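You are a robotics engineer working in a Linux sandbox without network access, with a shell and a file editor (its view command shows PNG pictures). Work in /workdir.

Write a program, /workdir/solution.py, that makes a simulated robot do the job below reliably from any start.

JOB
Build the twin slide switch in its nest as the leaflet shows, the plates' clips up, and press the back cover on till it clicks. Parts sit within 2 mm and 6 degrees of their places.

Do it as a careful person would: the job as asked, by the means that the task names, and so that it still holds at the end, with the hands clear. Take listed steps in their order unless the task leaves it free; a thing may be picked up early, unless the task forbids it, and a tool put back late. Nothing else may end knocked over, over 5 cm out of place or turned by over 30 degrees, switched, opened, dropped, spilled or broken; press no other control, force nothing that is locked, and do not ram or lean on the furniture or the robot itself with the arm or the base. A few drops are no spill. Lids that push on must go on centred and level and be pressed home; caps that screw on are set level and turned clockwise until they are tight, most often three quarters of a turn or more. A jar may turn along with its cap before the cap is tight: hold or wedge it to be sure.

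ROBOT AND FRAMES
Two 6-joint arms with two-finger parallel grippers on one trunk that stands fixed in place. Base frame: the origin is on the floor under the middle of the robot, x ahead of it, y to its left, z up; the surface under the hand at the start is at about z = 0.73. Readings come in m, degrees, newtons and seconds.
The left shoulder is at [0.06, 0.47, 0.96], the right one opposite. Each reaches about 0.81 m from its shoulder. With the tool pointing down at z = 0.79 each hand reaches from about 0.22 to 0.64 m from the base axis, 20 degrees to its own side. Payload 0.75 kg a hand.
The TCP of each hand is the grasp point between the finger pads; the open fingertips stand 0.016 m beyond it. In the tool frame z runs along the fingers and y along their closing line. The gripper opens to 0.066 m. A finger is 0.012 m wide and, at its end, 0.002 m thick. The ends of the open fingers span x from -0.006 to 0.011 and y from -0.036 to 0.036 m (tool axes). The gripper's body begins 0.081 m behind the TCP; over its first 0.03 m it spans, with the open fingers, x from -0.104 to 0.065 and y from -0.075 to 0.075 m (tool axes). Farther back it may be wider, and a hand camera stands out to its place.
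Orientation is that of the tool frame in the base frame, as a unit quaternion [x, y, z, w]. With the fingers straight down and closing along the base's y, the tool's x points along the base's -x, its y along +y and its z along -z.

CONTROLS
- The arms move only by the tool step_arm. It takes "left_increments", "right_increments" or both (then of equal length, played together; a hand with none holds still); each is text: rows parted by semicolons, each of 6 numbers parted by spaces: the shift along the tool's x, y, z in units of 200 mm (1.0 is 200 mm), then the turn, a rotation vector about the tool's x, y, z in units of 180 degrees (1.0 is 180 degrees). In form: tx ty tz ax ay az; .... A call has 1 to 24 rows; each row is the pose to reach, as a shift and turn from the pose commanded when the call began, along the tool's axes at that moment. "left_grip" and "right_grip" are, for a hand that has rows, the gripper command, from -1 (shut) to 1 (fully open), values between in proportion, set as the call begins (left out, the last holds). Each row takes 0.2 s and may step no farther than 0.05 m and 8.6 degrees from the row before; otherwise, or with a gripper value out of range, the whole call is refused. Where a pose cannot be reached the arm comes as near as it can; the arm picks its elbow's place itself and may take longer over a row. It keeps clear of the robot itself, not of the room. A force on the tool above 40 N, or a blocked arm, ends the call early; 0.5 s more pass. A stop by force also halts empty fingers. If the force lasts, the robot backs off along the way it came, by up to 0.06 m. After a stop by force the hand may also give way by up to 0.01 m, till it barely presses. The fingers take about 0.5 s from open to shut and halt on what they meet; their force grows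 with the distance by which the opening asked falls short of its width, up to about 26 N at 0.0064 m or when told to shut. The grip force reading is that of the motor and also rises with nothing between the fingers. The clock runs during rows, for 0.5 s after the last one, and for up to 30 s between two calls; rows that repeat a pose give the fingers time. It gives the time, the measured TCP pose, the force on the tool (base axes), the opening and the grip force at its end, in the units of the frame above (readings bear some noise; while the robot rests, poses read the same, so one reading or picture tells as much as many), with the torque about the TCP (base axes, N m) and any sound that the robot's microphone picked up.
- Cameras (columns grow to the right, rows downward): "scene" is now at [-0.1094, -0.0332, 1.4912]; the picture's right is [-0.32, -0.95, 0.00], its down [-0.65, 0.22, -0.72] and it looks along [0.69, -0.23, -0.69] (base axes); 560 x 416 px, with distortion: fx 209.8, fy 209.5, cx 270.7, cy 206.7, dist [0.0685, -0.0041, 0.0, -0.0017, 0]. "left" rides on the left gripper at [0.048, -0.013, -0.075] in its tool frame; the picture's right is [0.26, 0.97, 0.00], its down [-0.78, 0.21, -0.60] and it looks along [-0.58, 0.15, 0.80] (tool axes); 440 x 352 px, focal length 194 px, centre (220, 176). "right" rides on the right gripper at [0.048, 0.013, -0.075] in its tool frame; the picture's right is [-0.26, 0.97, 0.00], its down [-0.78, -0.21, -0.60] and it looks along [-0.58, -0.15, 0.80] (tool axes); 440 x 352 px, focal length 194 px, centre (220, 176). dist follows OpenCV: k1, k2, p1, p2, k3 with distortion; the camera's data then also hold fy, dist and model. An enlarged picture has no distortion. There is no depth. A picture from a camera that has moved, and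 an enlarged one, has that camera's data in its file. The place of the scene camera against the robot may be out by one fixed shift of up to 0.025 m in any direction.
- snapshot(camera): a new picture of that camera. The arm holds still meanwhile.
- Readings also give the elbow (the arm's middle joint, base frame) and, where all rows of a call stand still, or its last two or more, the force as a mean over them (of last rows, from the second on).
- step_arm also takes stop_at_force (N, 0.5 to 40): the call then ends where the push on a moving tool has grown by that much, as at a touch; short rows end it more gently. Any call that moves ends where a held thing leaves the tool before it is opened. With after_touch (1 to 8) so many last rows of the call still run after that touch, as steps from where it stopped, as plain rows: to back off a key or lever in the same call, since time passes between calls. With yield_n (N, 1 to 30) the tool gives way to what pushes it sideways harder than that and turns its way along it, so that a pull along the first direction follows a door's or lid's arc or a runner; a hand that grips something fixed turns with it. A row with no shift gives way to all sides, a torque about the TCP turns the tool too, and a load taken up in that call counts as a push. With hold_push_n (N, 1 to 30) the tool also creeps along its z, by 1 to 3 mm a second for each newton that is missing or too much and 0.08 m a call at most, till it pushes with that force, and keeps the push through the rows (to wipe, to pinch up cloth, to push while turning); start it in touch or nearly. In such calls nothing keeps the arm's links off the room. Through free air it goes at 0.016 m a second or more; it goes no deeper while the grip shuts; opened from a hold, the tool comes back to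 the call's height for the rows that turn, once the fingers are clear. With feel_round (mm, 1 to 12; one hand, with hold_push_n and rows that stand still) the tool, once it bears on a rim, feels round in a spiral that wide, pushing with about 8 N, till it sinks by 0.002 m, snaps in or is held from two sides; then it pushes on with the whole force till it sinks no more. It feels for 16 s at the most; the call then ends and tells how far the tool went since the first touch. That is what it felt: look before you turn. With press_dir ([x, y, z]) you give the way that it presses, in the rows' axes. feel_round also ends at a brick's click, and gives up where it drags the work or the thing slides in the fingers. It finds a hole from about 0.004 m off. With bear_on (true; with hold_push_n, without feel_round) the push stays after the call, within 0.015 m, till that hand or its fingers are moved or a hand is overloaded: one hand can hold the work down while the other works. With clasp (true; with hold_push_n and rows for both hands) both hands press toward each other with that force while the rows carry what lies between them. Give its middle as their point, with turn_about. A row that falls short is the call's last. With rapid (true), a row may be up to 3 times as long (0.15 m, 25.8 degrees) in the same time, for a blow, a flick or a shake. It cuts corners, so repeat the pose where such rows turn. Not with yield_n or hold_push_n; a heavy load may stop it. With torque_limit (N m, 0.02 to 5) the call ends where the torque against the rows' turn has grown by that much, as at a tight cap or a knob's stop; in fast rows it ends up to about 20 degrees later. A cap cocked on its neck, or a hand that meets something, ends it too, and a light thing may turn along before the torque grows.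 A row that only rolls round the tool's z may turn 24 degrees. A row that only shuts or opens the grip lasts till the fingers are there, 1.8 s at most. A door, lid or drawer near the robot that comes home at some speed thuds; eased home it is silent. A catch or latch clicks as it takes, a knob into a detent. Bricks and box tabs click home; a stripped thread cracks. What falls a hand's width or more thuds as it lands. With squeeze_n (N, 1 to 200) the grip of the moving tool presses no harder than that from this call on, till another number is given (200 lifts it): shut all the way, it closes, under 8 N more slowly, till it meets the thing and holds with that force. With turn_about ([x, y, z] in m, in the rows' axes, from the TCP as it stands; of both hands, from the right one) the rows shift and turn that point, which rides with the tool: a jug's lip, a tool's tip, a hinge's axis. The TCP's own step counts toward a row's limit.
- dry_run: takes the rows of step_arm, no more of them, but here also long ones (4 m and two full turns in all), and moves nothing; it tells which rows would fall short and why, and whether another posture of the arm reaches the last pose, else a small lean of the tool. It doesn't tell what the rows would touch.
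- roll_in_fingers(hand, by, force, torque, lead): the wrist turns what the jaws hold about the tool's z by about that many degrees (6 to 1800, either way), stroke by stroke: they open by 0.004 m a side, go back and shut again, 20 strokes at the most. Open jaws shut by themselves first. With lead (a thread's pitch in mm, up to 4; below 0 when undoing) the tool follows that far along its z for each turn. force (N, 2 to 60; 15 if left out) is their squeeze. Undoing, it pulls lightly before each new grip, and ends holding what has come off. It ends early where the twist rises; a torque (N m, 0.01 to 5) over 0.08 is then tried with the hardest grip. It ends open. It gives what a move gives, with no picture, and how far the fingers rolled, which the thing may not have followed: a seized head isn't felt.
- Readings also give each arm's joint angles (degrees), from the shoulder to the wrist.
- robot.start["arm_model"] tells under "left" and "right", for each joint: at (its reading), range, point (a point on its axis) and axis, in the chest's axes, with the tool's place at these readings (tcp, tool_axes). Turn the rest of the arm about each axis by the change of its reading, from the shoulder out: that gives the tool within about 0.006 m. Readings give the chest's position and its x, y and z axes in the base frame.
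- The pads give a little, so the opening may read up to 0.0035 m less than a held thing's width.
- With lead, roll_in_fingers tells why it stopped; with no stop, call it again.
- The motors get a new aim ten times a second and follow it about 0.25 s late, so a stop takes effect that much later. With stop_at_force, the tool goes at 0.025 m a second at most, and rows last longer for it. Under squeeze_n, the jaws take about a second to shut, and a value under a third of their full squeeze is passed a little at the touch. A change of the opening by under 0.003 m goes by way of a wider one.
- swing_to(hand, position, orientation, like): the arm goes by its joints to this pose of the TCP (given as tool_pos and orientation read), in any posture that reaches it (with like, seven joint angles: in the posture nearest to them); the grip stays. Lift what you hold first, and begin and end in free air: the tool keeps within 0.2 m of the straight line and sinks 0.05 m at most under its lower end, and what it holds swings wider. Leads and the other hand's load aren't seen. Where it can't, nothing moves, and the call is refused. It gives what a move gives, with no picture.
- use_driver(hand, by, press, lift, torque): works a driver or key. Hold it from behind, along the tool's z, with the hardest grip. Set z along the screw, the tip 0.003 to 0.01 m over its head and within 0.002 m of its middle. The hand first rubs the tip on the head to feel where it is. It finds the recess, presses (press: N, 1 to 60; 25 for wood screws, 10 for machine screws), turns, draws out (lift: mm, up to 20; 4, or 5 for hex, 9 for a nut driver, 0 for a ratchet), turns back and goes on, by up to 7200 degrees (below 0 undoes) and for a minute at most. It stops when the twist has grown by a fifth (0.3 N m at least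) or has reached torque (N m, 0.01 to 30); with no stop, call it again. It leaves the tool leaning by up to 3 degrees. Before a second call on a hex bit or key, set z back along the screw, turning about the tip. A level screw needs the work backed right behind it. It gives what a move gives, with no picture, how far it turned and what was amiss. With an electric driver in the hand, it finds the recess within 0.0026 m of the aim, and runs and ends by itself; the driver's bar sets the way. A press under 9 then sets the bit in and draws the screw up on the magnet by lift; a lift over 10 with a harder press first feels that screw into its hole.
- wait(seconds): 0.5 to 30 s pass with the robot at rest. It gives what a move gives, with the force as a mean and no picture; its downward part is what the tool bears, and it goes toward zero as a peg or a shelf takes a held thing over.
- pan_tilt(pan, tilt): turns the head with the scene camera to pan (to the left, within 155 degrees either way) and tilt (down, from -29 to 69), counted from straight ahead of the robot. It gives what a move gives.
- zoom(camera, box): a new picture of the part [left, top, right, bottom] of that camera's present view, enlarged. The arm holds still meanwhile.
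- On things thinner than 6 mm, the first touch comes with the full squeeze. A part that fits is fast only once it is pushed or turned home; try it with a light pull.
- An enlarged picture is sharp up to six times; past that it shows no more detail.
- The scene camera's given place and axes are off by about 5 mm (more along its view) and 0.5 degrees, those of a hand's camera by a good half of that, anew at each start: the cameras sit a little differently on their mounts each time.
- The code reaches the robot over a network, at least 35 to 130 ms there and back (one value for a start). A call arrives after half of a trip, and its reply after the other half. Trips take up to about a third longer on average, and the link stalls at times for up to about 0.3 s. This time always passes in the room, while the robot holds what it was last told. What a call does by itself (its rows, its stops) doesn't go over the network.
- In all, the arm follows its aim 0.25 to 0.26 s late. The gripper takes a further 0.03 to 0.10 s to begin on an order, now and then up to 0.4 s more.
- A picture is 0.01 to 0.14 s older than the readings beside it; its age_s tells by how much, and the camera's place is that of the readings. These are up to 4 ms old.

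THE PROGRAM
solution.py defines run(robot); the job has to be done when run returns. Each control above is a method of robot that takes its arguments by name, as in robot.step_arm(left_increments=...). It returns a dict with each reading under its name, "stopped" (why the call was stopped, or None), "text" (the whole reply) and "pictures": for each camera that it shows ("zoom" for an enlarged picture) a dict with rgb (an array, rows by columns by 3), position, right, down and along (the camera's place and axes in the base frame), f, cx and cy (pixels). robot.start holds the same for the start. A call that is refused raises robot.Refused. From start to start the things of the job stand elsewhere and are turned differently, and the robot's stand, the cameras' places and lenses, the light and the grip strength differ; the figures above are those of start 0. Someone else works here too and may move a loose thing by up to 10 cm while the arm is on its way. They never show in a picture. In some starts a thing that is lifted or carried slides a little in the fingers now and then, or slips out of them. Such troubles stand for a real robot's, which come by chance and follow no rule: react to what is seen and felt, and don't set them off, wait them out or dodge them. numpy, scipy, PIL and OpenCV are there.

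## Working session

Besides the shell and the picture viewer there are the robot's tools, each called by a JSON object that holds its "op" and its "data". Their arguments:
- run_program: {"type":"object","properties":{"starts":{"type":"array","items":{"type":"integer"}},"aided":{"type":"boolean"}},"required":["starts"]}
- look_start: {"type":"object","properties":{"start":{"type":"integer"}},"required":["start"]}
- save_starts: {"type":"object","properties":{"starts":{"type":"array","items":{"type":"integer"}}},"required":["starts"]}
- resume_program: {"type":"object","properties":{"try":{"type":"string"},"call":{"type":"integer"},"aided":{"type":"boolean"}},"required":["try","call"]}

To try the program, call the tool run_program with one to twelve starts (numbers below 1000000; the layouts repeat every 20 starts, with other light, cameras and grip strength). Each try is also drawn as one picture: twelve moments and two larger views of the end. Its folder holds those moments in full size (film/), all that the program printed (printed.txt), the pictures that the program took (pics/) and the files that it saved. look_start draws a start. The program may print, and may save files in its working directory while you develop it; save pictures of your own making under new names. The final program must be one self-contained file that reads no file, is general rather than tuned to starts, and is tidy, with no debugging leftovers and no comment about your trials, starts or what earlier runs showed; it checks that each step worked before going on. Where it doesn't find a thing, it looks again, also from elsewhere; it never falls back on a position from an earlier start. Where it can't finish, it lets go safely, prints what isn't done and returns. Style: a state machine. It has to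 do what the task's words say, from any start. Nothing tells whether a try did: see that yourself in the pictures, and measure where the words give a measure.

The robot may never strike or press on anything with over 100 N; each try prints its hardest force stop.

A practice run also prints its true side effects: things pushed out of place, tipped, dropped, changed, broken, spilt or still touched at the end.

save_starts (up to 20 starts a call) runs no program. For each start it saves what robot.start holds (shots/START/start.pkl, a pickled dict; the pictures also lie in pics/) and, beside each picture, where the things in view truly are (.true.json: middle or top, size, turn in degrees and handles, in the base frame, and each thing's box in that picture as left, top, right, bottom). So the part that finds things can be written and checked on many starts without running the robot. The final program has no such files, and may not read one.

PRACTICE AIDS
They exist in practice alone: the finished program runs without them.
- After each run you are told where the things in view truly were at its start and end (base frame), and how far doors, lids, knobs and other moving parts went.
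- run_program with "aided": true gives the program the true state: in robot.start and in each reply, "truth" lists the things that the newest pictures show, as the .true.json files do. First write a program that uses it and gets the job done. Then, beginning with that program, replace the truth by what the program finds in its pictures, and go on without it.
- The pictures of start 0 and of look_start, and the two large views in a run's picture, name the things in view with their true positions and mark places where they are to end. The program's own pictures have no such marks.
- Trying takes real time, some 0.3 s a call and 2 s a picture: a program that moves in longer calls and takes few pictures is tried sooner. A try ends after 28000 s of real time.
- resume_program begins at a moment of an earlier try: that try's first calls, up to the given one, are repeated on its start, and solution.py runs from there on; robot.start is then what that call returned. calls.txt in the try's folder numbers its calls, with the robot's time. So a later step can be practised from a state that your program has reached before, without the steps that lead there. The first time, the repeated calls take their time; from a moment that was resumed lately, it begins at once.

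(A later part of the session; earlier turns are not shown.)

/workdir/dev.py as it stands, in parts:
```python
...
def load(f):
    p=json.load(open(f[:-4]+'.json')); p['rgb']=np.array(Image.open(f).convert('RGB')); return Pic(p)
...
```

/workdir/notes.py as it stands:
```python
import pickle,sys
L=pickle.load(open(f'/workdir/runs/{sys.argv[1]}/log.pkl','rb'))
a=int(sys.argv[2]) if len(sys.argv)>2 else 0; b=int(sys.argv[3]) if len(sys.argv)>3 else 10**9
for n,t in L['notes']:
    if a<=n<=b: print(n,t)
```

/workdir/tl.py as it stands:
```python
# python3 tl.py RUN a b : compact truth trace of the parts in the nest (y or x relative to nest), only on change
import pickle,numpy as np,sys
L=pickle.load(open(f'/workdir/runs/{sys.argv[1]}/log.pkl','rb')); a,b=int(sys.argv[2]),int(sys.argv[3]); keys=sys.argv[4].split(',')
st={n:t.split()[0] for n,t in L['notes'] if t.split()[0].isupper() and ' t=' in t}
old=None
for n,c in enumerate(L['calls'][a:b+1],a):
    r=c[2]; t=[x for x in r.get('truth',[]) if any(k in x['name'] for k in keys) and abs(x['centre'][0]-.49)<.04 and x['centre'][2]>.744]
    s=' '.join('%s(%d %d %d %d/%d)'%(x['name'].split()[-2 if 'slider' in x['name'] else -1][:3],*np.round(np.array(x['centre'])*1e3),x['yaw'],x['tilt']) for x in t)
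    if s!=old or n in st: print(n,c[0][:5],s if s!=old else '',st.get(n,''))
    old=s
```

View /workdir/runs/028_start5/film.png

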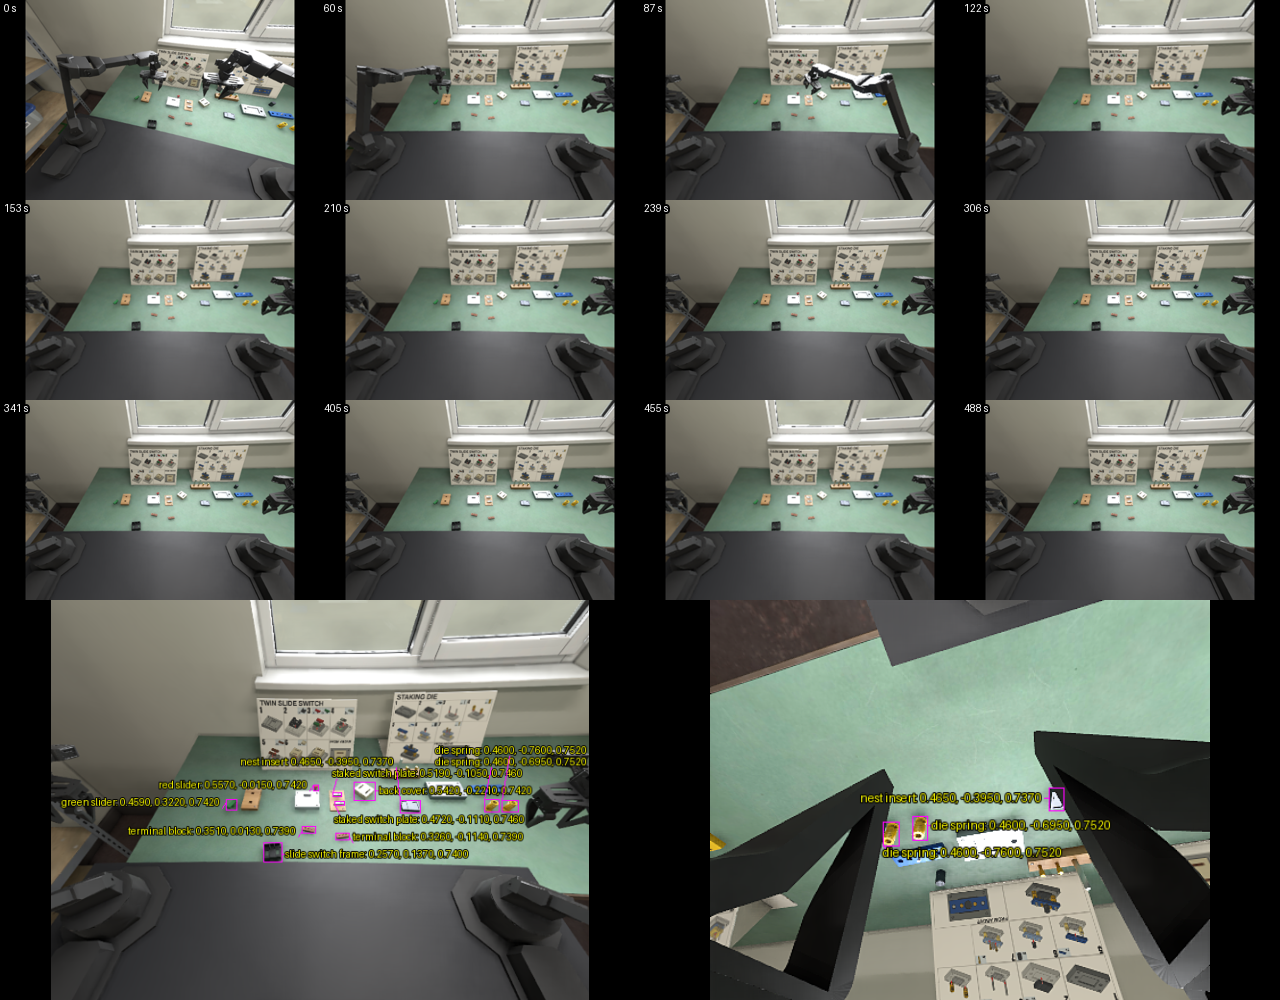

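```bash
cd /workdir && python3 tl.py 028_start19 178 470 green,plate,red | cut -c1-170; python3 notes.py 028_start19 277 312 | grep -v "near\|bias\|learn\|sink" | cut -c1-170
```

```text
178 step_ gre(473 -77 801 -89/1) red(508 -77 749 -90/0) pla(520 -220 746 -91/0) ALIGN
181 step_ gre(472 -78 788 -89/1) red(508 -77 749 -90/0) pla(520 -220 746 -91/0) 
182 swing gre(473 -78 791 -89/3) red(508 -77 749 -90/0) pla(520 -220 746 -91/0) 
183 swing gre(471 -78 770 -89/1) red(508 -77 749 -90/0) pla(520 -220 746 -91/0) 
184 wait gre(472 -79 770 -89/1) red(508 -77 749 -90/0) pla(520 -220 746 -91/0) 
186 zoom  INSERT
187 swing gre(473 -78 787 -90/2) red(508 -77 749 -90/0) pla(520 -220 746 -91/0) 
188 swing gre(472 -79 766 -90/1) red(508 -77 749 -90/0) pla(520 -220 746 -91/0) 
189 swing gre(472 -80 763 -90/1) red(508 -77 749 -90/0) pla(520 -220 746 -91/0) 
190 swing gre(472 -80 759 -90/1) red(508 -77 749 -90/0) pla(520 -220 746 -91/0) 
191 swing gre(472 -80 756 -90/1) red(508 -77 749 -90/0) pla(520 -220 746 -91/0) 
192 swing gre(471 -80 754 -90/1) red(508 -77 749 -90/0) pla(520 -220 746 -91/0) RELEASE
193 swing gre(472 -80 754 -90/1) red(508 -77 749 -90/0) pla(520 -220 746 -91/0) 
194 step_ gre(472 -80 749 -90/0) red(508 -77 749 -90/0) pla(520 -220 746 -91/0) 
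195 step_  INSPECT
197 zoom  APPROACH
200 zoom  GRIP
207 step_ gre(472 -80 749 -90/0) red(508 -77 749 -90/0) pla(521 -220 747 -91/0) LIFT
208 step_ gre(472 -80 749 -90/0) red(508 -77 749 -90/0) pla(523 -219 803 -92/0) 
209 wait gre(472 -80 749 -90/0) red(508 -77 749 -90/0) pla(523 -218 803 -92/0) 
210 zoom  CARRY
211 step_ gre(472 -80 749 -90/0) red(508 -77 749 -90/0) pla(508 -77 792 -90/0) ALIGN
212 wait gre(472 -80 749 -90/0) red(508 -77 749 -90/0) pla(508 -77 791 -90/0) 
214 step_ gre(472 -80 749 -90/0) red(508 -77 749 -90/0) pla(507 -77 789 -90/1) 
215 swing gre(472 -80 749 -90/0) red(508 -77 749 -90/0) pla(507 -78 795 -90/0) 
216 swing gre(472 -80 749 -90/0) red(508 -77 749 -90/0) pla(509 -77 774 -90/0) 
217 wait gre(472 -80 749 -90/0) red(508 -77 749 -90/0) pla(509 -77 773 -90/0) 
218 wait gre(472 -80 749 -90/0) red(508 -77 749 -90/0) pla(509 -76 773 -90/0) 
219 zoom  INSERT
220 swing gre(472 -80 749 -90/0) red(508 -77 749 -90/0) pla(508 -77 791 -90/1) 
221 swing gre(472 -80 749 -90/0) red(508 -77 749 -90/0) pla(510 -76 771 -90/1) 
222 swing gre(472 -80 749 -90/0) red(508 -77 749 -90/0) pla(509 -76 768 -90/1) 
223 swing gre(473 -80 749 -90/0) red(509 -77 749 -90/0) pla(509 -77 763 -90/0) 
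224 swing gre(473 -80 749 -90/0) red(509 -77 749 -90/0) pla(509 -77 761 -90/1) CENTRE
225 step_ gre(472 -80 748 -90/0) red(508 -78 748 -90/0) pla(508 -78 761 -90/1) 
226 step_ gre(472 -80 748 -90/0) red(508 -78 748 -90/0) pla(508 -78 760 -90/0) 
227 step_ gre(472 -81 748 -90/0) red(508 -81 749 -90/0) pla(508 -81 761 -90/1) 
228 step_ gre(472 -81 749 -90/0) red(508 -81 749 -90/0) pla(508 -81 761 -90/1) 
229 step_ gre(472 -81 748 -90/0) red(508 -81 748 -90/0) pla(508 -81 760 -90/0) 
230 step_ gre(472 -81 748 -90/0) red(508 -80 748 -90/0) pla(508 -80 760 -90/0) RELEASE
231 swing gre(472 -81 748 -90/0) red(508 -80 748 -90/0) pla(509 -80 763 -90/0) 
232 step_ gre(472 -81 749 -90/0) red(508 -80 749 -90/0) pla(508 -80 760 -90/0) 
233 step_  INSPECT
235 zoom  APPROACH
239 zoom  APPROACH
242 zoom  GRIP
249 step_  LIFT
250 step_ gre(472 -81 749 -90/0) red(508 -80 749 -90/0) pla(487 -211 795 -92/0) pla(508 -80 760 -90/0) 
252 zoom  CARRY
253 step_ gre(472 -81 749 -90/0) red(508 -80 749 -90/0) pla(508 -80 760 -90/0) SET_DOWN
263 step_  APPROACH
266 zoom  GRIP
273 step_  LIFT
276 zoom  CARRY
277 step_ gre(472 -81 749 -90/0) red(508 -80 749 -90/0) pla(474 -81 790 -90/1) pla(508 -80 760 -90/0) ALIGN
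280 step_ gre(472 -81 749 -90/0) red(508 -80 749 -90/0) pla(472 -82 789 -90/0) pla(508 -80 760 -90/0) 
281 swing gre(472 -81 749 -90/0) red(508 -80 749 -90/0) pla(472 -80 793 -90/2) pla(508 -80 760 -90/0) 
282 swing gre(472 -81 749 -90/0) red(508 -80 749 -90/0) pla(472 -81 772 -90/0) pla(508 -80 760 -90/0) 
285 zoom  INSERT
286 swing gre(472 -81 749 -90/0) red(508 -80 749 -90/0) pla(472 -80 789 -90/1) pla(508 -80 760 -90/0) 
287 swing gre(472 -81 749 -90/0) red(508 -80 749 -90/0) pla(472 -81 767 -90/0) pla(508 -80 760 -90/0) 
288 swing gre(472 -81 749 -90/0) red(509 -80 749 -90/0) pla(473 -80 765 -90/1) pla(508 -80 760 -90/0) 
289 swing gre(472 -81 749 -90/0) red(509 -80 749 -90/0) pla(473 -80 763 -90/1) pla(508 -80 760 -90/0) 
290 swing gre(472 -80 748 -91/0) red(509 -80 749 -90/0) pla(473 -80 760 -90/1) pla(508 -80 760 -90/0) 
291 swing gre(472 -80 748 -91/0) red(509 -80 748 -90/0) pla(473 -79 760 -90/1) pla(508 -80 760 -90/0) 
292 swing gre(472 -79 748 -91/0) red(509 -80 748 -90/0) pla(473 -79 760 -90/1) pla(508 -80 760 -90/0) 
293 step_ gre(472 -80 748 -91/0) red(509 -79 748 -90/0) pla(472 -81 760 -91/0) pla(508 -79 760 -90/0) 
294 step_ gre(472 -81 748 -90/0) red(509 -79 748 -90/0) pla(473 -81 760 -90/0) pla(508 -79 760 -90/0) 
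295 swing gre(472 -80 748 -90/0) red(509 -79 748 -90/0) pla(473 -80 760 -90/0) pla(509 -79 760 -90/0) 
296 swing gre(473 -80 748 -90/0) red(509 -79 748 -90/0) pla(473 -79 760 -90/0) pla(509 -79 760 -90/0) 
298 step_ gre(472 -84 749 -90/1) red(508 -80 748 -90/0) pla(472 -84 761 -91/1) pla(508 -80 760 -90/0) 
299 step_ gre(473 -80 748 -90/0) red(509 -80 748 -90/0) pla(473 -80 760 -90/0) pla(508 -80 760 -90/0) 
300 swing gre(473 -79 748 -90/0) red(509 -79 748 -90/0) pla(473 -79 760 -90/0) pla(508 -80 760 -90/0) 
301 swing gre(473 -79 748 -90/0) red(509 -79 748 -91/0) pla(473 -78 760 -90/1) pla(508 -80 760 -90/0) 
302 swing  CENTRE
303 step_ gre(473 -78 748 -90/1) red(509 -79 748 -91/0) pla(473 -78 760 -90/1) pla(508 -80 760 -90/0) 
304 step_ gre(473 -79 748 -90/1) red(509 -79 748 -90/0) pla(473 -78 760 -90/1) pla(508 -80 760 -90/0) 
305 step_ gre(473 -81 748 -90/1) red(509 -80 748 -90/0) pla(473 -81 760 -90/1) pla(508 -80 760 -90/0) RELEASE
306 swing gre(473 -82 749 -90/1) red(509 -80 749 -90/0) pla(473 -82 761 -90/1) pla(508 -80 760 -90/0) 
307 step_ gre(473 -82 749 -90/0) red(509 -80 749 -90/0) pla(473 -82 760 -90/0) pla(508 -80 760 -90/0) 
308 step_  INSPECT
310 zoom  APPROACH
314 zoom  GRIP
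321 step_  LIFT
324 zoom  CARRY
325 step_  ALIGN
333 zoom  INSERT
336 swing gre(473 -81 749 -90/0) red(509 -80 749 -90/0) pla(473 -82 760 -90/0) pla(508 -80 760 -90/0) 
337 swing gre(473 -81 748 -90/0) red(509 -79 748 -90/0) pla(473 -82 760 -90/0) pla(509 -79 760 -90/0) RELEASE
338 swing gre(473 -81 749 -90/0) red(509 -79 749 -90/0) pla(473 -82 760 -90/0) pla(509 -79 760 -90/0) 
339 step_ gre(473 -81 749 -90/0) red(509 -79 748 -90/0) pla(473 -82 760 -90/0) pla(509 -79 760 -90/0) 
340 step_  INSPECT
342 zoom  APPROACH
347 zoom  APPROACH
351 zoom  GRIP
358 step_  LIFT
361 zoom  CARRY
362 step_  SET_DOWN
372 step_  APPROACH
376 zoom  GRIP
383 step_  LIFT
386 zoom  CARRY
387 step_  ALIGN
395 zoom  INSERT
398 swing gre(473 -81 748 -90/0) red(509 -79 748 -90/0) pla(473 -82 760 -90/0) pla(509 -79 760 -90/0) RELEASE
399 swing gre(473 -81 749 -90/0) red(509 -79 748 -90/0) pla(473 -82 760 -90/0) pla(509 -79 760 -90/0) 
400 step_ gre(473 -81 748 -90/0) red(509 -79 748 -90/0) pla(473 -81 760 -90/0) pla(509 -79 760 -90/0) 
401 step_  INSPECT
403 zoom  APPROACH
406 zoom  GRIP
413 step_  LIFT
416 zoom  CARRY
417 step_  ALIGN
425 zoom  INSERT
429 swing gre(473 -81 748 -90/0) red(509 -79 749 -90/0) pla(473 -81 760 -90/0) pla(509 -79 760 -90/0) 
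430 step_ gre(472 -82 748 -91/0) red(508 -80 748 -91/0) pla(472 -82 760 -91/0) pla(508 -80 760 -91/0) 
431 step_ gre(471 -83 749 -90/1) red(508 -80 749 -90/1) pla(472 -82 761 -90/1) pla(508 -80 761 -90/1) 
432 swing gre(472 -82 748 -90/0) red(508 -80 748 -90/0) pla(472 -82 760 -90/0) pla(508 -80 760 -90/0) 
435 swing gre(472 -82 748 -90/0) red(509 -80 748 -90/0) pla(473 -82 760 -90/0) pla(508 -79 760 -90/0) 
436 step_ gre(472 -82 780 -90/1) red(508 -80 779 -90/1) pla(473 -82 791 -90/1) pla(508 -80 791 -90/1) ALIGN
437 wait gre(472 -82 780 -90/1) red(509 -80 779 -90/1) pla(473 -82 792 -90/1) pla(509 -80 791 -90/1) 
439 step_ gre(471 -82 748 -90/0) red(507 -80 748 -90/0) pla(472 -82 760 -90/0) pla(508 -80 760 -90/0) 
444 zoom  INSERT
447 swing gre(471 -82 748 -90/0) red(507 -81 748 -90/0) pla(472 -83 760 -90/0) pla(508 -81 760 -90/0) 
448 swing gre(471 -82 749 -91/0) red(507 -81 749 -91/0) pla(472 -82 760 -91/0) pla(508 -81 760 -90/0) 
449 swing gre(471 -82 748 -91/0) red(507 -81 748 -90/0) pla(472 -83 760 -90/0) pla(508 -81 760 -90/0) 
450 swing gre(471 -83 748 -90/0) red(507 -81 748 -90/0) pla(472 -83 760 -90/0) pla(508 -81 760 -90/0) 
451 swing  RELEASE
452 swing gre(472 -82 748 -90/0) red(508 -81 748 -90/0) pla(472 -83 760 -90/0) pla(508 -81 760 -90/0) 
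454 step_  INSPECT
456 zoom  PRESS
465 swing gre(472 -82 748 -90/0) red(508 -81 748 -90/0) pla(473 -83 760 -90/0) pla(508 -81 760 -90/0) 
466 swing gre(472 -82 748 -90/0) red(508 -81 748 -90/0) pla(473 -82 760 -90/0) pla(508 -81 760 -90/0) 
277 ALIGN t=478
279   in hand q 0.42 moved [-0.01  0.02  0.02  0.    0.02  0.02] gap 15.5
279   fixture nest q 0.69 seen 0.44 far 0.70 [-0.02 -0.03  0.06] spread [1.09 1.04 1.03 0.36 0.36 0.44]
279   frame q 0.49 [-1.02  0.53 15.75 -0.04  0.05 -0.01]
282   swing end [-0.61 -0.43  0.72 -0.06  0.01 -0.03]
283   lower_to miss [-0.08 -0.01  0.63 -0.22  0.01 -0.05] q [ 43.  56.  52.   1.  72. -51.] travel [ 0.25  3.42 -2.6  -0.76  0.85  0.6 ]
285   in hand q 0.47 moved [-0.1   0.01 -0.    0.    0.01  0.01] gap 15.5
285   fixture nest q 0.70 seen 0.44 far 0.70 [-0.02 -0.02  0.06] spread [1.02 1.01 1.   0.36 0.36 0.44]
285   frame q 0.42 [-0.85  0.52 15.75 -0.04  0.05 -0.07]
285 INSERT t=486
287   lower_to miss [-0.66 -0.49  0.48  0.09 -0.1   0.14] q [ 43.  56.  53.   1.  71. -51.] travel [ 0.25  2.71 -1.2  -0.75 -0.64  0.6 ]
292   FELT [-1.24  1.04  2.06  0.27 -0.34  0.1 ]
294   FELT round [-0.02  0.56  1.67  0.11  0.26 -0.18]
297   FELT [-1.29  0.98  1.68  0.36  0.2  -0.13]
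299   FELT sweep [-0.61  0.74  0.81  0.24  0.01 -0.21]
302   FELT [-2.62  1.19  0.72  0.48  0.03 -0.11]
302 CENTRE t=516
302   CENTRE -2.6 at 0.7
303   CENTRE -2.6 at 0.7
304   CENTRE -2.3 at 0.6
305   CENTRE 0.4 at 0.6
305 RELEASE t=519
308 INSPECT t=523
310   fixture nest q 0.76 seen 0.50 far 0.76 [0. 0. 0.] spread [1.03 1.04 0.99 0.36 0.36 0.44]
310   frame q 0.58 [-0.46  0.62 15.75 -0.04  0.05 -0.12]
310   SEATED switch plate q 0.83 [ 1.32  0.3   0.04 -0.01  0.01 -0.13]
310 CHOOSE t=525
310   part terminal block pick cost 0.3 right lean 10 (on part 10) width 17 open 29 q [ 32.  33. 109.  17.  32. 111.]
310 APPROACH t=525
```

```bash
cd /workdir && python3 tl.py 028_start16 253 358 green,plate | sed 's/ pla(50[0-9] -[0-9]* 760[^)]*)//' | cut -c1-100 | awk 'NF>2' | awk '{printf "%s | ", $0} NR%2==0{print ""}'; python3 notes.py 028_start16 256 296 | grep -v "near\|bias\|learn\|sink\|fixture" | cut -c1-150
```

```text
253 zoom gre(471 -79 749 -90/0) pla(471 -205 746 -90/0) APPROACH | 256 zoom  APPROACH | 
259 zoom  GRIP | 266 step_ gre(471 -79 749 -90/0) pla(470 -205 747 -90/0) LIFT | 
267 step_ gre(471 -79 749 -90/0) pla(469 -206 802 -90/0)  | 269 zoom  CARRY | 
270 step_ gre(471 -79 749 -90/0) pla(472 -79 794 -90/0) ALIGN | 271 wait gre(471 -79 749 -90/0) pla(472 -79 795 -90/0)  | 
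273 step_ gre(471 -79 749 -90/0) pla(473 -79 792 -90/0)  | 274 swing gre(471 -79 749 -90/0) pla(473 -78 794 -90/1)  | 
275 swing gre(471 -79 749 -90/0) pla(472 -80 773 -90/1)  | 277 wait gre(471 -79 749 -90/0) pla(472 -79 773 -90/0)  | 
278 zoom  INSERT | 279 swing gre(471 -79 749 -90/0) pla(472 -78 790 -90/1)  | 
280 swing gre(471 -79 749 -90/0) pla(471 -80 768 -90/1)  | 281 swing gre(471 -79 749 -90/0) pla(472 -79 766 -90/0)  | 
282 swing gre(471 -79 749 -90/0) pla(472 -79 763 -90/0)  | 283 swing gre(472 -79 748 -90/0) pla(473 -78 762 -90/0)  | 
284 swing gre(472 -78 748 -90/0) pla(473 -78 762 -90/0)  | 285 swing gre(473 -77 749 -90/1) pla(473 -77 761 -90/0)  | 
286 step_ gre(471 -80 749 -90/2) pla(472 -80 761 -91/1)  | 287 step_ gre(472 -78 749 -90/3) pla(472 -79 761 -90/0)  | 
289 swing gre(472 -78 749 -90/1) pla(473 -78 761 -90/0)  | 290 swing gre(473 -77 749 -90/1) pla(473 -78 761 -90/0)  | 
291 step_ gre(471 -83 749 -90/2) pla(472 -83 762 -91/2)  | 292 step_ gre(472 -78 749 -91/3) pla(473 -78 761 -90/0)  | 
293 swing gre(472 -78 749 -91/2) pla(473 -78 761 -90/0)  | 295 swing gre(473 -78 749 -91/2) pla(473 -78 761 -90/0)  | 
296 step_ gre(473 -77 749 -90/0) pla(472 -78 793 -90/0) ALIGN | 297 wait gre(473 -77 749 -90/0) pla(473 -77 793 -90/0)  | 
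299 step_ gre(473 -77 749 -90/0) pla(473 -80 791 -90/0)  | 300 swing gre(473 -77 749 -90/0) pla(472 -79 795 -90/1)  | 
301 swing gre(473 -77 749 -90/0) pla(472 -81 772 -90/1)  | 302 wait gre(473 -77 749 -90/0) pla(472 -80 772 -90/1)  | 
303 wait gre(473 -77 749 -90/0) pla(472 -80 772 -90/0)  | 304 zoom  INSERT | 
305 swing gre(473 -77 749 -90/0) pla(473 -78 790 -90/1)  | 306 swing gre(473 -77 749 -90/0) pla(472 -80 769 -90/0)  | 
307 swing gre(473 -77 749 -90/0) pla(472 -78 766 -90/0)  | 308 swing gre(473 -77 749 -90/0) pla(473 -78 763 -90/0)  | 
309 swing gre(473 -78 748 -90/0) pla(473 -78 761 -90/0)  | 311 swing gre(473 -77 748 -90/0) pla(473 -78 761 -90/0)  | 
312 step_ gre(472 -80 748 -90/0) pla(472 -80 761 -90/1)  | 313 step_ gre(473 -78 748 -90/0) pla(473 -79 761 -90/0)  | 
314 swing gre(473 -77 748 -90/0) pla(473 -77 761 -90/0)  | 316 swing gre(473 -76 748 -90/0) pla(473 -77 761 -90/0)  | 
317 step_ gre(472 -81 748 -91/0) pla(472 -81 761 -91/1)  | 318 step_ gre(473 -77 748 -90/0) pla(473 -77 761 -90/0)  | 
319 swing gre(473 -77 748 -90/0) pla(473 -76 761 -90/0)  | 320 swing gre(473 -76 748 -90/0) pla(473 -76 761 -90/0)  | 
321 swing gre(473 -76 748 -90/0) pla(473 -76 761 -90/0)  | 322 step_ gre(473 -77 749 -90/0) pla(473 -76 791 -90/0) ALIGN | 
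323 wait gre(473 -77 749 -90/0) pla(474 -76 792 -90/0)  | 325 step_ gre(473 -77 749 -90/0) pla(473 -79 788 -90/0)  | 
326 swing gre(473 -77 749 -90/0) pla(472 -78 795 -90/1)  | 327 swing gre(473 -77 749 -90/0) pla(472 -80 773 -90/0)  | 
328 wait gre(473 -77 749 -90/0) pla(472 -79 773 -90/0)  | 329 wait gre(473 -77 749 -90/0) pla(472 -78 773 -90/0)  | 
330 zoom  INSERT | 331 swing gre(473 -77 749 -90/0) pla(474 -78 791 -90/1)  | 
332 swing gre(473 -77 749 -90/0) pla(473 -80 768 -90/0)  | 333 swing gre(473 -77 749 -90/0) pla(473 -78 764 -90/0)  | 
334 swing gre(473 -78 749 -90/0) pla(473 -78 762 -90/1)  | 335 swing gre(473 -78 748 -90/0) pla(473 -78 761 -90/0)  | 
336 swing gre(473 -77 748 -90/0) pla(473 -77 761 -90/0)  | 338 step_ gre(472 -80 748 -90/0) pla(472 -80 761 -90/1)  | 
339 step_ gre(473 -78 748 -90/0) pla(473 -79 761 -90/0)  | 340 swing gre(473 -77 748 -90/0) pla(473 -77 761 -90/0)  | 
342 swing gre(473 -76 748 -90/0) pla(473 -77 761 -90/0)  | 343 step_ gre(472 -82 748 -90/0) pla(472 -83 761 -90/1)  | 
344 step_ gre(473 -78 748 -90/0) pla(473 -78 761 -90/0)  | 345 swing gre(473 -77 748 -90/0) pla(473 -78 761 -90/0)  | 
346 swing gre(473 -77 748 -90/0) pla(473 -77 761 -90/0)  | 347 swing  CENTRE | 
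349 step_ gre(473 -78 748 -90/0) pla(473 -78 761 -90/0)  | 350 step_ gre(472 -81 748 -90/0) pla(472 -81 761 -90/1)  | 
352 step_ gre(473 -80 748 -90/0) pla(473 -80 761 -90/1)  | 353 step_ gre(473 -80 748 -90/0) pla(473 -79 761 -90/1) RELEASE | 
355 step_ gre(472 -80 749 -90/0) pla(472 -79 760 -90/0)  | 356 step_  INSPECT | 
358 zoom  APPROACH | 256   located q 0.86 [ 477.3 -218.5  746.3] yaw -88 tilt 0 options 0.48/0.55 -0.09/0.11 0.32/0.59 0.59/0.67 0.57/0.77 0.86/0.86 0.50/0.57
256   pick cost 1.7 right lean 0 (on part 0) width 17 open 29 q [ 32.  43.  83.   1.  54. -58.]
256 APPROACH t=444
259   located q 0.87 [ 476.9 -217.2  746.1] yaw -89 tilt 0 options 0.81/0.89 -0.09/0.11 0.17/0.44 0.62/0.71 0.31/0.57 0.87/0.87 0.59/0.66
259   pick cost 0.2 right lean 0 (on part 0) width 17 open 29 q [ 33.  43.  83.   1.  54. -57.]
259 GRIP t=454
262   low look q 0.91 [ 0.36 -0.03 -0.27 -0.01 -0.07  0.19]
264   lower_to miss [-1.1  -1.11  0.68 -0.2  -0.01  0.12] q [ 33.  43.  83.   1.  54. -57.] travel [ 0.25  3.04 -1.2  -0.74 -0.79  0.68]
266   gap 15.6 of 16.9
266 LIFT t=466
269   in hand q 0.87 moved [-0.03 -0.14 -0.4  -0.   -0.11 -0.05] gap 15.6
269 CARRY t=470
270 ALIGN t=474
272   in hand q 0.81 moved [ 0.01 -0.01 -0.02 -0.    0.02 -0.01] gap 15.6
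272   frame q 0.38 [-2.06  0.5  15.79 -0.05  0.01 -0.05]
275   swing end [-0.63 -0.73  0.73 -0.28  0.07 -0.03]
276   lower_to miss [-0.34 -0.33  0.53 -0.24  0.04 -0.03] q [ 43.  57.  49.   1.  75. -46.] travel [ 0.25  3.42 -2.6  -0.74  0.74  0.6 ]
278   in hand q 0.79 moved [ 0.    0.   -0.02 -0.   -0.02  0.01] gap 15.6
278   frame q 0.33 [-2.41  0.38 15.79 -0.05  0.01 -0.04]
278 INSERT t=482
280   lower_to miss [-0.84 -1.09  0.21 -0.43  0.12  0.08] q [ 43.  58.  50.   1.  74. -46.] travel [ 0.25  2.71 -1.2  -0.74 -0.69  0.6 ]
285   FELT [-1.52  1.26  1.79  0.47 -0.5   0.17]
287   FELT round [-0.11  0.27  1.63  0.1  -0.07 -0.11]
290   FELT [-1.11  1.2   1.76  0.44 -0.11  0.02]
292   FELT sweep [-0.52  0.41  1.79 -0.07  0.27 -0.27]
295   FELT [-0.99  0.8   1.83  0.19  0.14 -0.14]
296 ALIGN t=514
```

```bash
cd /workdir && python3 - <<'E'
import pickle,numpy as np,glob,re
L=pickle.load(open('runs/028_start16/log.pkl','rb'))
print(L['calls'][285][2]['truth'][:2])
for run in sorted(glob.glob('runs/028_*')):
    L=pickle.load(open(run+'/log.pkl','rb')); o=run[-2:]+' '
    for n,t in L['notes']:
        if t.strip().startswith('frame q'):
            v=[float(x) for x in t.split('[')[1].split(']')[0].split()]
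            tr=[x for x in L['calls'][n][2].get('truth',[]) if 'frame' in x['name']]
            if tr:
                c=np.array(tr[0]['centre'])*1e3; ny=round((c[1]+80)/50)*50-80
                o+=' %s(%.1f,%.1f|%.0f,%.0f)'%(t.split()[2][2:],v[0],v[1],-(c[1]-ny),c[0]-490)
    print(o)
E
```

```text
[{'name': 'slide switch frame', 'centre': [0.491, -0.079, 0.756], 'size': [0.059, 0.063, 0.021], 'yaw': -90.0, 'tilt': 0, 'foot_top_z': [0.746, 0.767]}, {'name': 'green slider', 'centre': [0.473, -0.077, 0.749], 'size': [0.042, 0.017, 0.025], 'yaw': -90.0, 'tilt': 1, 'foot_top_z': [0.736, 0.761]}]
11  59(0.0,0.4|-0,1) 54(0.0,0.3|-0,1) 55(0.1,-0.5|-0,0) 61(0.1,-0.5|-0,0) 63(0.2,-0.5|-0,0) 56(0.2,-0.6|-0,-1) 74(-0.0,-0.7|-0,-1) 74(-0.0,-0.7|-0,-1) 57(0.2,-0.4|1,0) 65(0.2,-0.0|1,0) 59(0.3,0.1|1,0) 65(0.3,0.4|1,1) 77(0.4,0.4|1,1) 79(0.5,0.5|1,1) 70(0.5,0.6|1,1) 60(0.7,0.6|1,1) 67(0.5,0.6|1,1) 70(0.5,0.6|1,1) 48(0.6,0.5|1,1) 29(0.6,0.5|1,1) 05(0.6,0.5|-0,0)
12  64(-0.5,0.7|-0,0) 69(-0.5,0.6|-0,0) 60(-0.5,0.5|-0,1) 69(-0.4,0.5|-0,1) 64(-0.4,0.6|-0,1) 62(-0.4,0.5|-0,0) 63(-0.5,0.5|-0,0) 67(-0.6,0.6|-0,0) 63(-0.6,0.6|-0,0) 69(-0.6,0.6|-0,0) 67(-0.5,0.5|-0,0) 67(-0.5,0.4|-0,0) 64(-0.5,0.5|-0,0) 66(-0.6,0.6|-0,0) 69(-0.7,0.7|-0,1) 69(-0.7,0.6|-0,1) 57(-0.7,0.8|-0,1) 61(-0.6,0.3|-0,0)
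16  61(-0.3,0.3|-0,0) 61(-0.4,0.3|-0,0) 55(-0.3,0.6|-0,1) 73(-0.7,0.6|-0,1) 80(-0.5,0.6|-0,1) 48(-0.9,0.5|1,1) 48(-1.0,0.6|1,1) 50(-1.5,0.6|1,1) 49(-1.6,0.6|1,0) 36(-1.9,0.5|-0,-1) 38(-2.1,0.5|-0,-1) 33(-2.4,0.4|-0,-1) 58(-2.5,0.5|-0,1) 51(-2.8,0.6|-0,1) 56(-2.5,0.5|-0,1) 49(-2.9,0.6|-0,1) 49(-2.8,0.7|-0,0) 35(-2.7,0.6|-0,0) 35(-2.7,0.6|-0,0) 53(-2.5,0.4|-0,0) 58(-2.5,0.4|-0,0) 61(-2.5,0.5|-0,0) 61(-2.5,0.7|-0,1) 26(-2.4,0.6|-0,1) 28(-2.4,0.7|-0,1) 22(-2.4,0.6|-0,1) 22(-2.5,0.7|-0,1) 14(-2.7,0.7|-0,0)
17  64(0.3,0.6|1,1) 70(0.4,0.6|1,1) 51(0.5,0.6|1,0) 71(0.4,0.6|1,0) 68(0.5,0.6|1,0) 57(0.5,0.6|1,1) 53(0.9,0.5|1,1) 53(1.0,0.5|1,1) 56(1.0,0.5|-0,0) 53(0.4,0.4|-0,0) 74(0.1,0.5|-0,0) 64(0.4,0.3|-0,0) 46(0.4,0.3|-0,0) 52(0.4,0.2|-0,0) 49(0.3,0.1|-0,1) 40(-0.1,0.6|-0,1) 57(-0.1,0.8|-0,1) 53(-0.5,0.7|-0,1) 64(-0.5,0.7|-0,1) 00(-0.4,1.1|-0,1) 40(-0.5,0.6|-0,1) 77(-0.5,0.6|-0,1) 52(-0.6,0.1|-0,0) 68(-0.6,-0.1|-0,0) 04(-0.6,-0.1|-0,0)
18  60(0.4,0.6|1,1) 47(0.6,0.5|1,1) 53(0.6,0.5|1,1) 68(0.4,0.4|1,1) 72(0.3,0.4|1,1) 56(0.3,0.0|1,0) 54(0.5,0.1|1,0) 58(0.5,0.1|1,0) 53(0.6,0.2|1,1) 64(0.7,0.5|1,1) 62(0.7,0.5|1,1) 62(0.6,0.5|1,1) 74(1.1,0.5|1,1) 55(1.1,0.5|1,1) 64(1.2,0.4|1,0) 61(1.1,0.3|1,0) 64(1.1,0.3|1,0) 66(1.0,0.4|-0,0) 40(1.0,0.3|-0,0) 56(1.0,0.3|-0,0) 10(1.0,0.5|-0,1)
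19  62(-0.2,0.1|-0,0) 66(-0.2,-0.1|-0,0) 54(-0.2,-0.1|-0,0) 65(-0.2,0.2|-0,0) 60(-0.2,0.3|-0,0) 51(-0.6,0.2|-0,0) 61(-0.6,0.3|-0,0) 57(-0.6,0.3|-0,0) 54(-1.0,0.5|1,0) 49(-1.0,0.5|1,0) 42(-0.8,0.5|1,0) 58(-0.5,0.6|-0,1) 59(-0.5,0.5|-0,1) 63(-0.6,0.5|-0,1) 64(-0.5,0.6|-0,0) 61(-0.4,0.5|-0,0) 56(-0.3,0.5|-0,0) 59(-0.3,0.5|-0,0) 33(-0.3,0.3|-0,0) 23(-0.3,0.3|-0,0) 22(-0.3,0.3|-0,0) 40(-0.2,0.0|-0,-1) 07(-0.3,-0.0|-0,0)
t5 
t7  67(0.2,0.3|-0,0) 66(0.3,0.1|-0,0) 54(0.3,-0.2|-0,0) 62(0.3,-0.1|-0,0) 68(0.3,-0.1|-0,0) 59(0.2,-0.2|-0,0) 63(0.2,-0.3|-0,0) 65(0.2,-0.2|-0,0) 66(0.3,-0.2|-0,0) 68(0.2,-0.1|-0,0) 72(0.2,0.0|-0,0) 69(0.2,-0.1|-0,0) 54(0.2,-0.0|-0,0) 68(0.2,0.1|-0,0) 62(0.6,0.4|1,1) 72(0.8,0.6|1,1) 72(0.7,0.6|1,1) 70(0.7,0.7|1,1) 39(0.8,0.7|1,1) 19(0.8,0.7|1,1) 03(0.9,0.7|-0,0)
```

```bash
cd /workdir && cat big.py | head -30; python3 notes.py 028_start16 160 280 | grep "fixture\|frame q\|learn" | cut -c1-150; W=640 C=2 python3 big.py 028_start16 208 233 278 358
```

```text
# python3 big.py RUN tag [tag..] : large overlay of the last fit of each shape
from d2 import *
run=sys.argv[1]; L=pickle.load(open(f'runs/{run}/log.pkl','rb'))
def sh(n): return Fingers(n[1]) if isinstance(n,tuple) else globals()[n]
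Zs=dict(zip([n for n,c in enumerate(L['calls']) if c[0]=='zoom'],zooms(run)))
ims=[]; W=int(os.environ.get('W',800)); G=float(os.environ.get('G',1.3))
for tag in map(int,sys.argv[2:]):
    pic=load(Zs[tag]); fits={str(r['shape']):r for r in L['fits'] if r['tag']==tag} if not os.environ.get('RAW') else {}
    im=(255*(pic.rgb/255.)**(1/G)).astype(np.uint8); s=W/im.shape[1]; im=cv2.resize(im,None,fx=s,fy=s,interpolation=cv2.INTER_CUBIC); txt=str(tag)
    for k,r in enumerate(fits.values()):
        pic.pose=r['cam']; others=[(sh(n),T) for n,T in r['others']]
        P,E,w,_=edges_in_view(pic,sh(r['shape']),r['pose'],others)
        for p in pic.pixels(apply(r['pose'],P)):
            cv2.circle(im,tuple((((p+.5)*s-.5)*16).astype(int)),12,[(255,0,255),(255,0,0),(0,255,255),(255,255,0)][k%4],-1,cv2.LINE_AA,4)
        txt+=' %s%.2f'%(str(r['shape'])[:2],r['q'])
    cv2.putText(im,txt,(3,14),0,.45,(0,0,0),3); cv2.putText(im,txt,(3,14),0,.45,(255,255,255),1); ims.append(im)
if os.path.exists('/tmp/m.png'): os.remove('/tmp/m.png')
sheet(ims,min(len(ims),int(os.environ.get('C',1700//W))))
166   fixture nest q 0.64 seen 0.37 far 0.64 [ 0. -0.  0.] spread [1.04 1.02 1.   0.38 0.44 0.45]
166   learn right [-0.08  0.07  0.46 -0.02  0.03  0.02] chi 0 sd [0.71 0.72 0.7  0.99 1.21 0.45]
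166   frame q 0.48 [-0.9   0.5  15.78 -0.05  0.01 -0.14]
170   fixture rack q 0.63 seen 0.94 far 0.69 [-0.16  0.06  0.44] spread [1.62 1.06 0.99 0.39 0.42 0.45]
170   learn right [-0.02  1.49  1.15  0.01 -0.14  0.2 ] chi 3 sd [0.73 0.73 0.81 1.72 0.93 0.45]
208   fixture nest q 0.64 seen 0.37 far 0.65 [-0.   -0.    0.04] spread [1.12 1.04 1.04 0.39 0.42 0.44]
208   learn right [ 0.21  0.28 -0.91 -0.08 -0.14 -0.12] chi 1 sd [0.72 0.71 0.76 1.02 1.45 0.49]
208   frame q 0.48 [-1.01  0.57 15.79 -0.05  0.01 -0.04]
214   fixture nest q 0.59 seen 0.31 far 0.59 [-0.02 -0.    0.03] spread [1.03 1.01 1.   0.38 0.41 0.44]
214   learn right [-0.02 -0.   -0.72 -0.08 -0.17  0.02] chi 1 sd [0.73 0.71 0.77 1.35 1.82 0.55]
214   frame q 0.50 [-1.46  0.62 15.79 -0.05  0.01  0.01]
233   fixture nest q 0.62 seen 0.34 far 0.62 [-0.01  0.   -0.01] spread [1.04 1.03 1.   0.38 0.41 0.44]
233   learn right [ 0.22 -0.09  0.08 -0.08 -0.12 -0.04] chi 0 sd [0.72 0.71 0.82 1.32 1.8  0.51]
233   frame q 0.49 [-1.61  0.58 15.79 -0.05  0.01 -0.11]
237   fixture nest q 0.68 seen 0.47 far 0.69 [-0.02  0.05 -0.01] spread [1.04 1.02 1.   0.38 0.41 0.44]
237   learn right [-0.39 -1.84  0.04 -0.03  0.02 -0.02] chi 4 sd [0.71 0.72 0.69 0.6  1.47 0.46]
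253   fixture nest q 0.58 seen 0.39 far 0.59 [ 0.01 -0.03  0.02] spread [1.02 1.01 0.99 0.37 0.4  0.44]
253   learn right [-0.24 -0.8   0.24  0.   -0.01  0.08] chi 1 sd [0.71 0.74 0.72 0.82 1.85 0.48]
253   frame q 0.36 [-1.86  0.52 15.79 -0.05  0.01  0.  ]
256   fixture rack q 0.82 seen 0.83 far 0.85 [ 0.29 -0.25 -0.73] spread [1.38 1.1  1.03 0.36 0.39 0.45]
256   learn right [-0.08  1.97  0.02  0.02  0.04  0.11] chi 3 sd [0.75 0.77 1.01 1.03 0.75 0.5 ]
259   fixture rack q 0.73 seen 0.79 far 0.73 [ 0.4   0.04 -0.99] spread [1.05 1.03 0.96 0.36 0.37 0.44]
259   learn right [ 0.31 -1.62 -0.54 -0.02  0.04  0.14] chi 3 sd [0.73 0.71 0.85 1.2  0.79 0.45]
272   fixture nest q 0.71 seen 0.43 far 0.72 [-0.    0.01 -0.  ] spread [1.11 1.03 1.05 0.37 0.37 0.44]
272   learn right [-0.07  0.24  0.73 -0.07 -0.01 -0.  ] chi 0 sd [0.71 0.72 1.06 0.9  1.7  0.44]
272   frame q 0.38 [-2.06  0.5  15.79 -0.05  0.01 -0.05]
278   fixture nest q 0.70 seen 0.43 far 0.70 [ 0.01  0.02 -0.02] spread [1.02 1.01 1.01 0.37 0.37 0.44]
278   learn right [ 0.06 -0.09  0.3  -0.06  0.01 -0.  ] chi 0 sd [0.71 0.71 0.86 0.8  1.31 0.44]
278   frame q 0.33 [-2.41  0.38 15.79 -0.05  0.01 -0.04]
```

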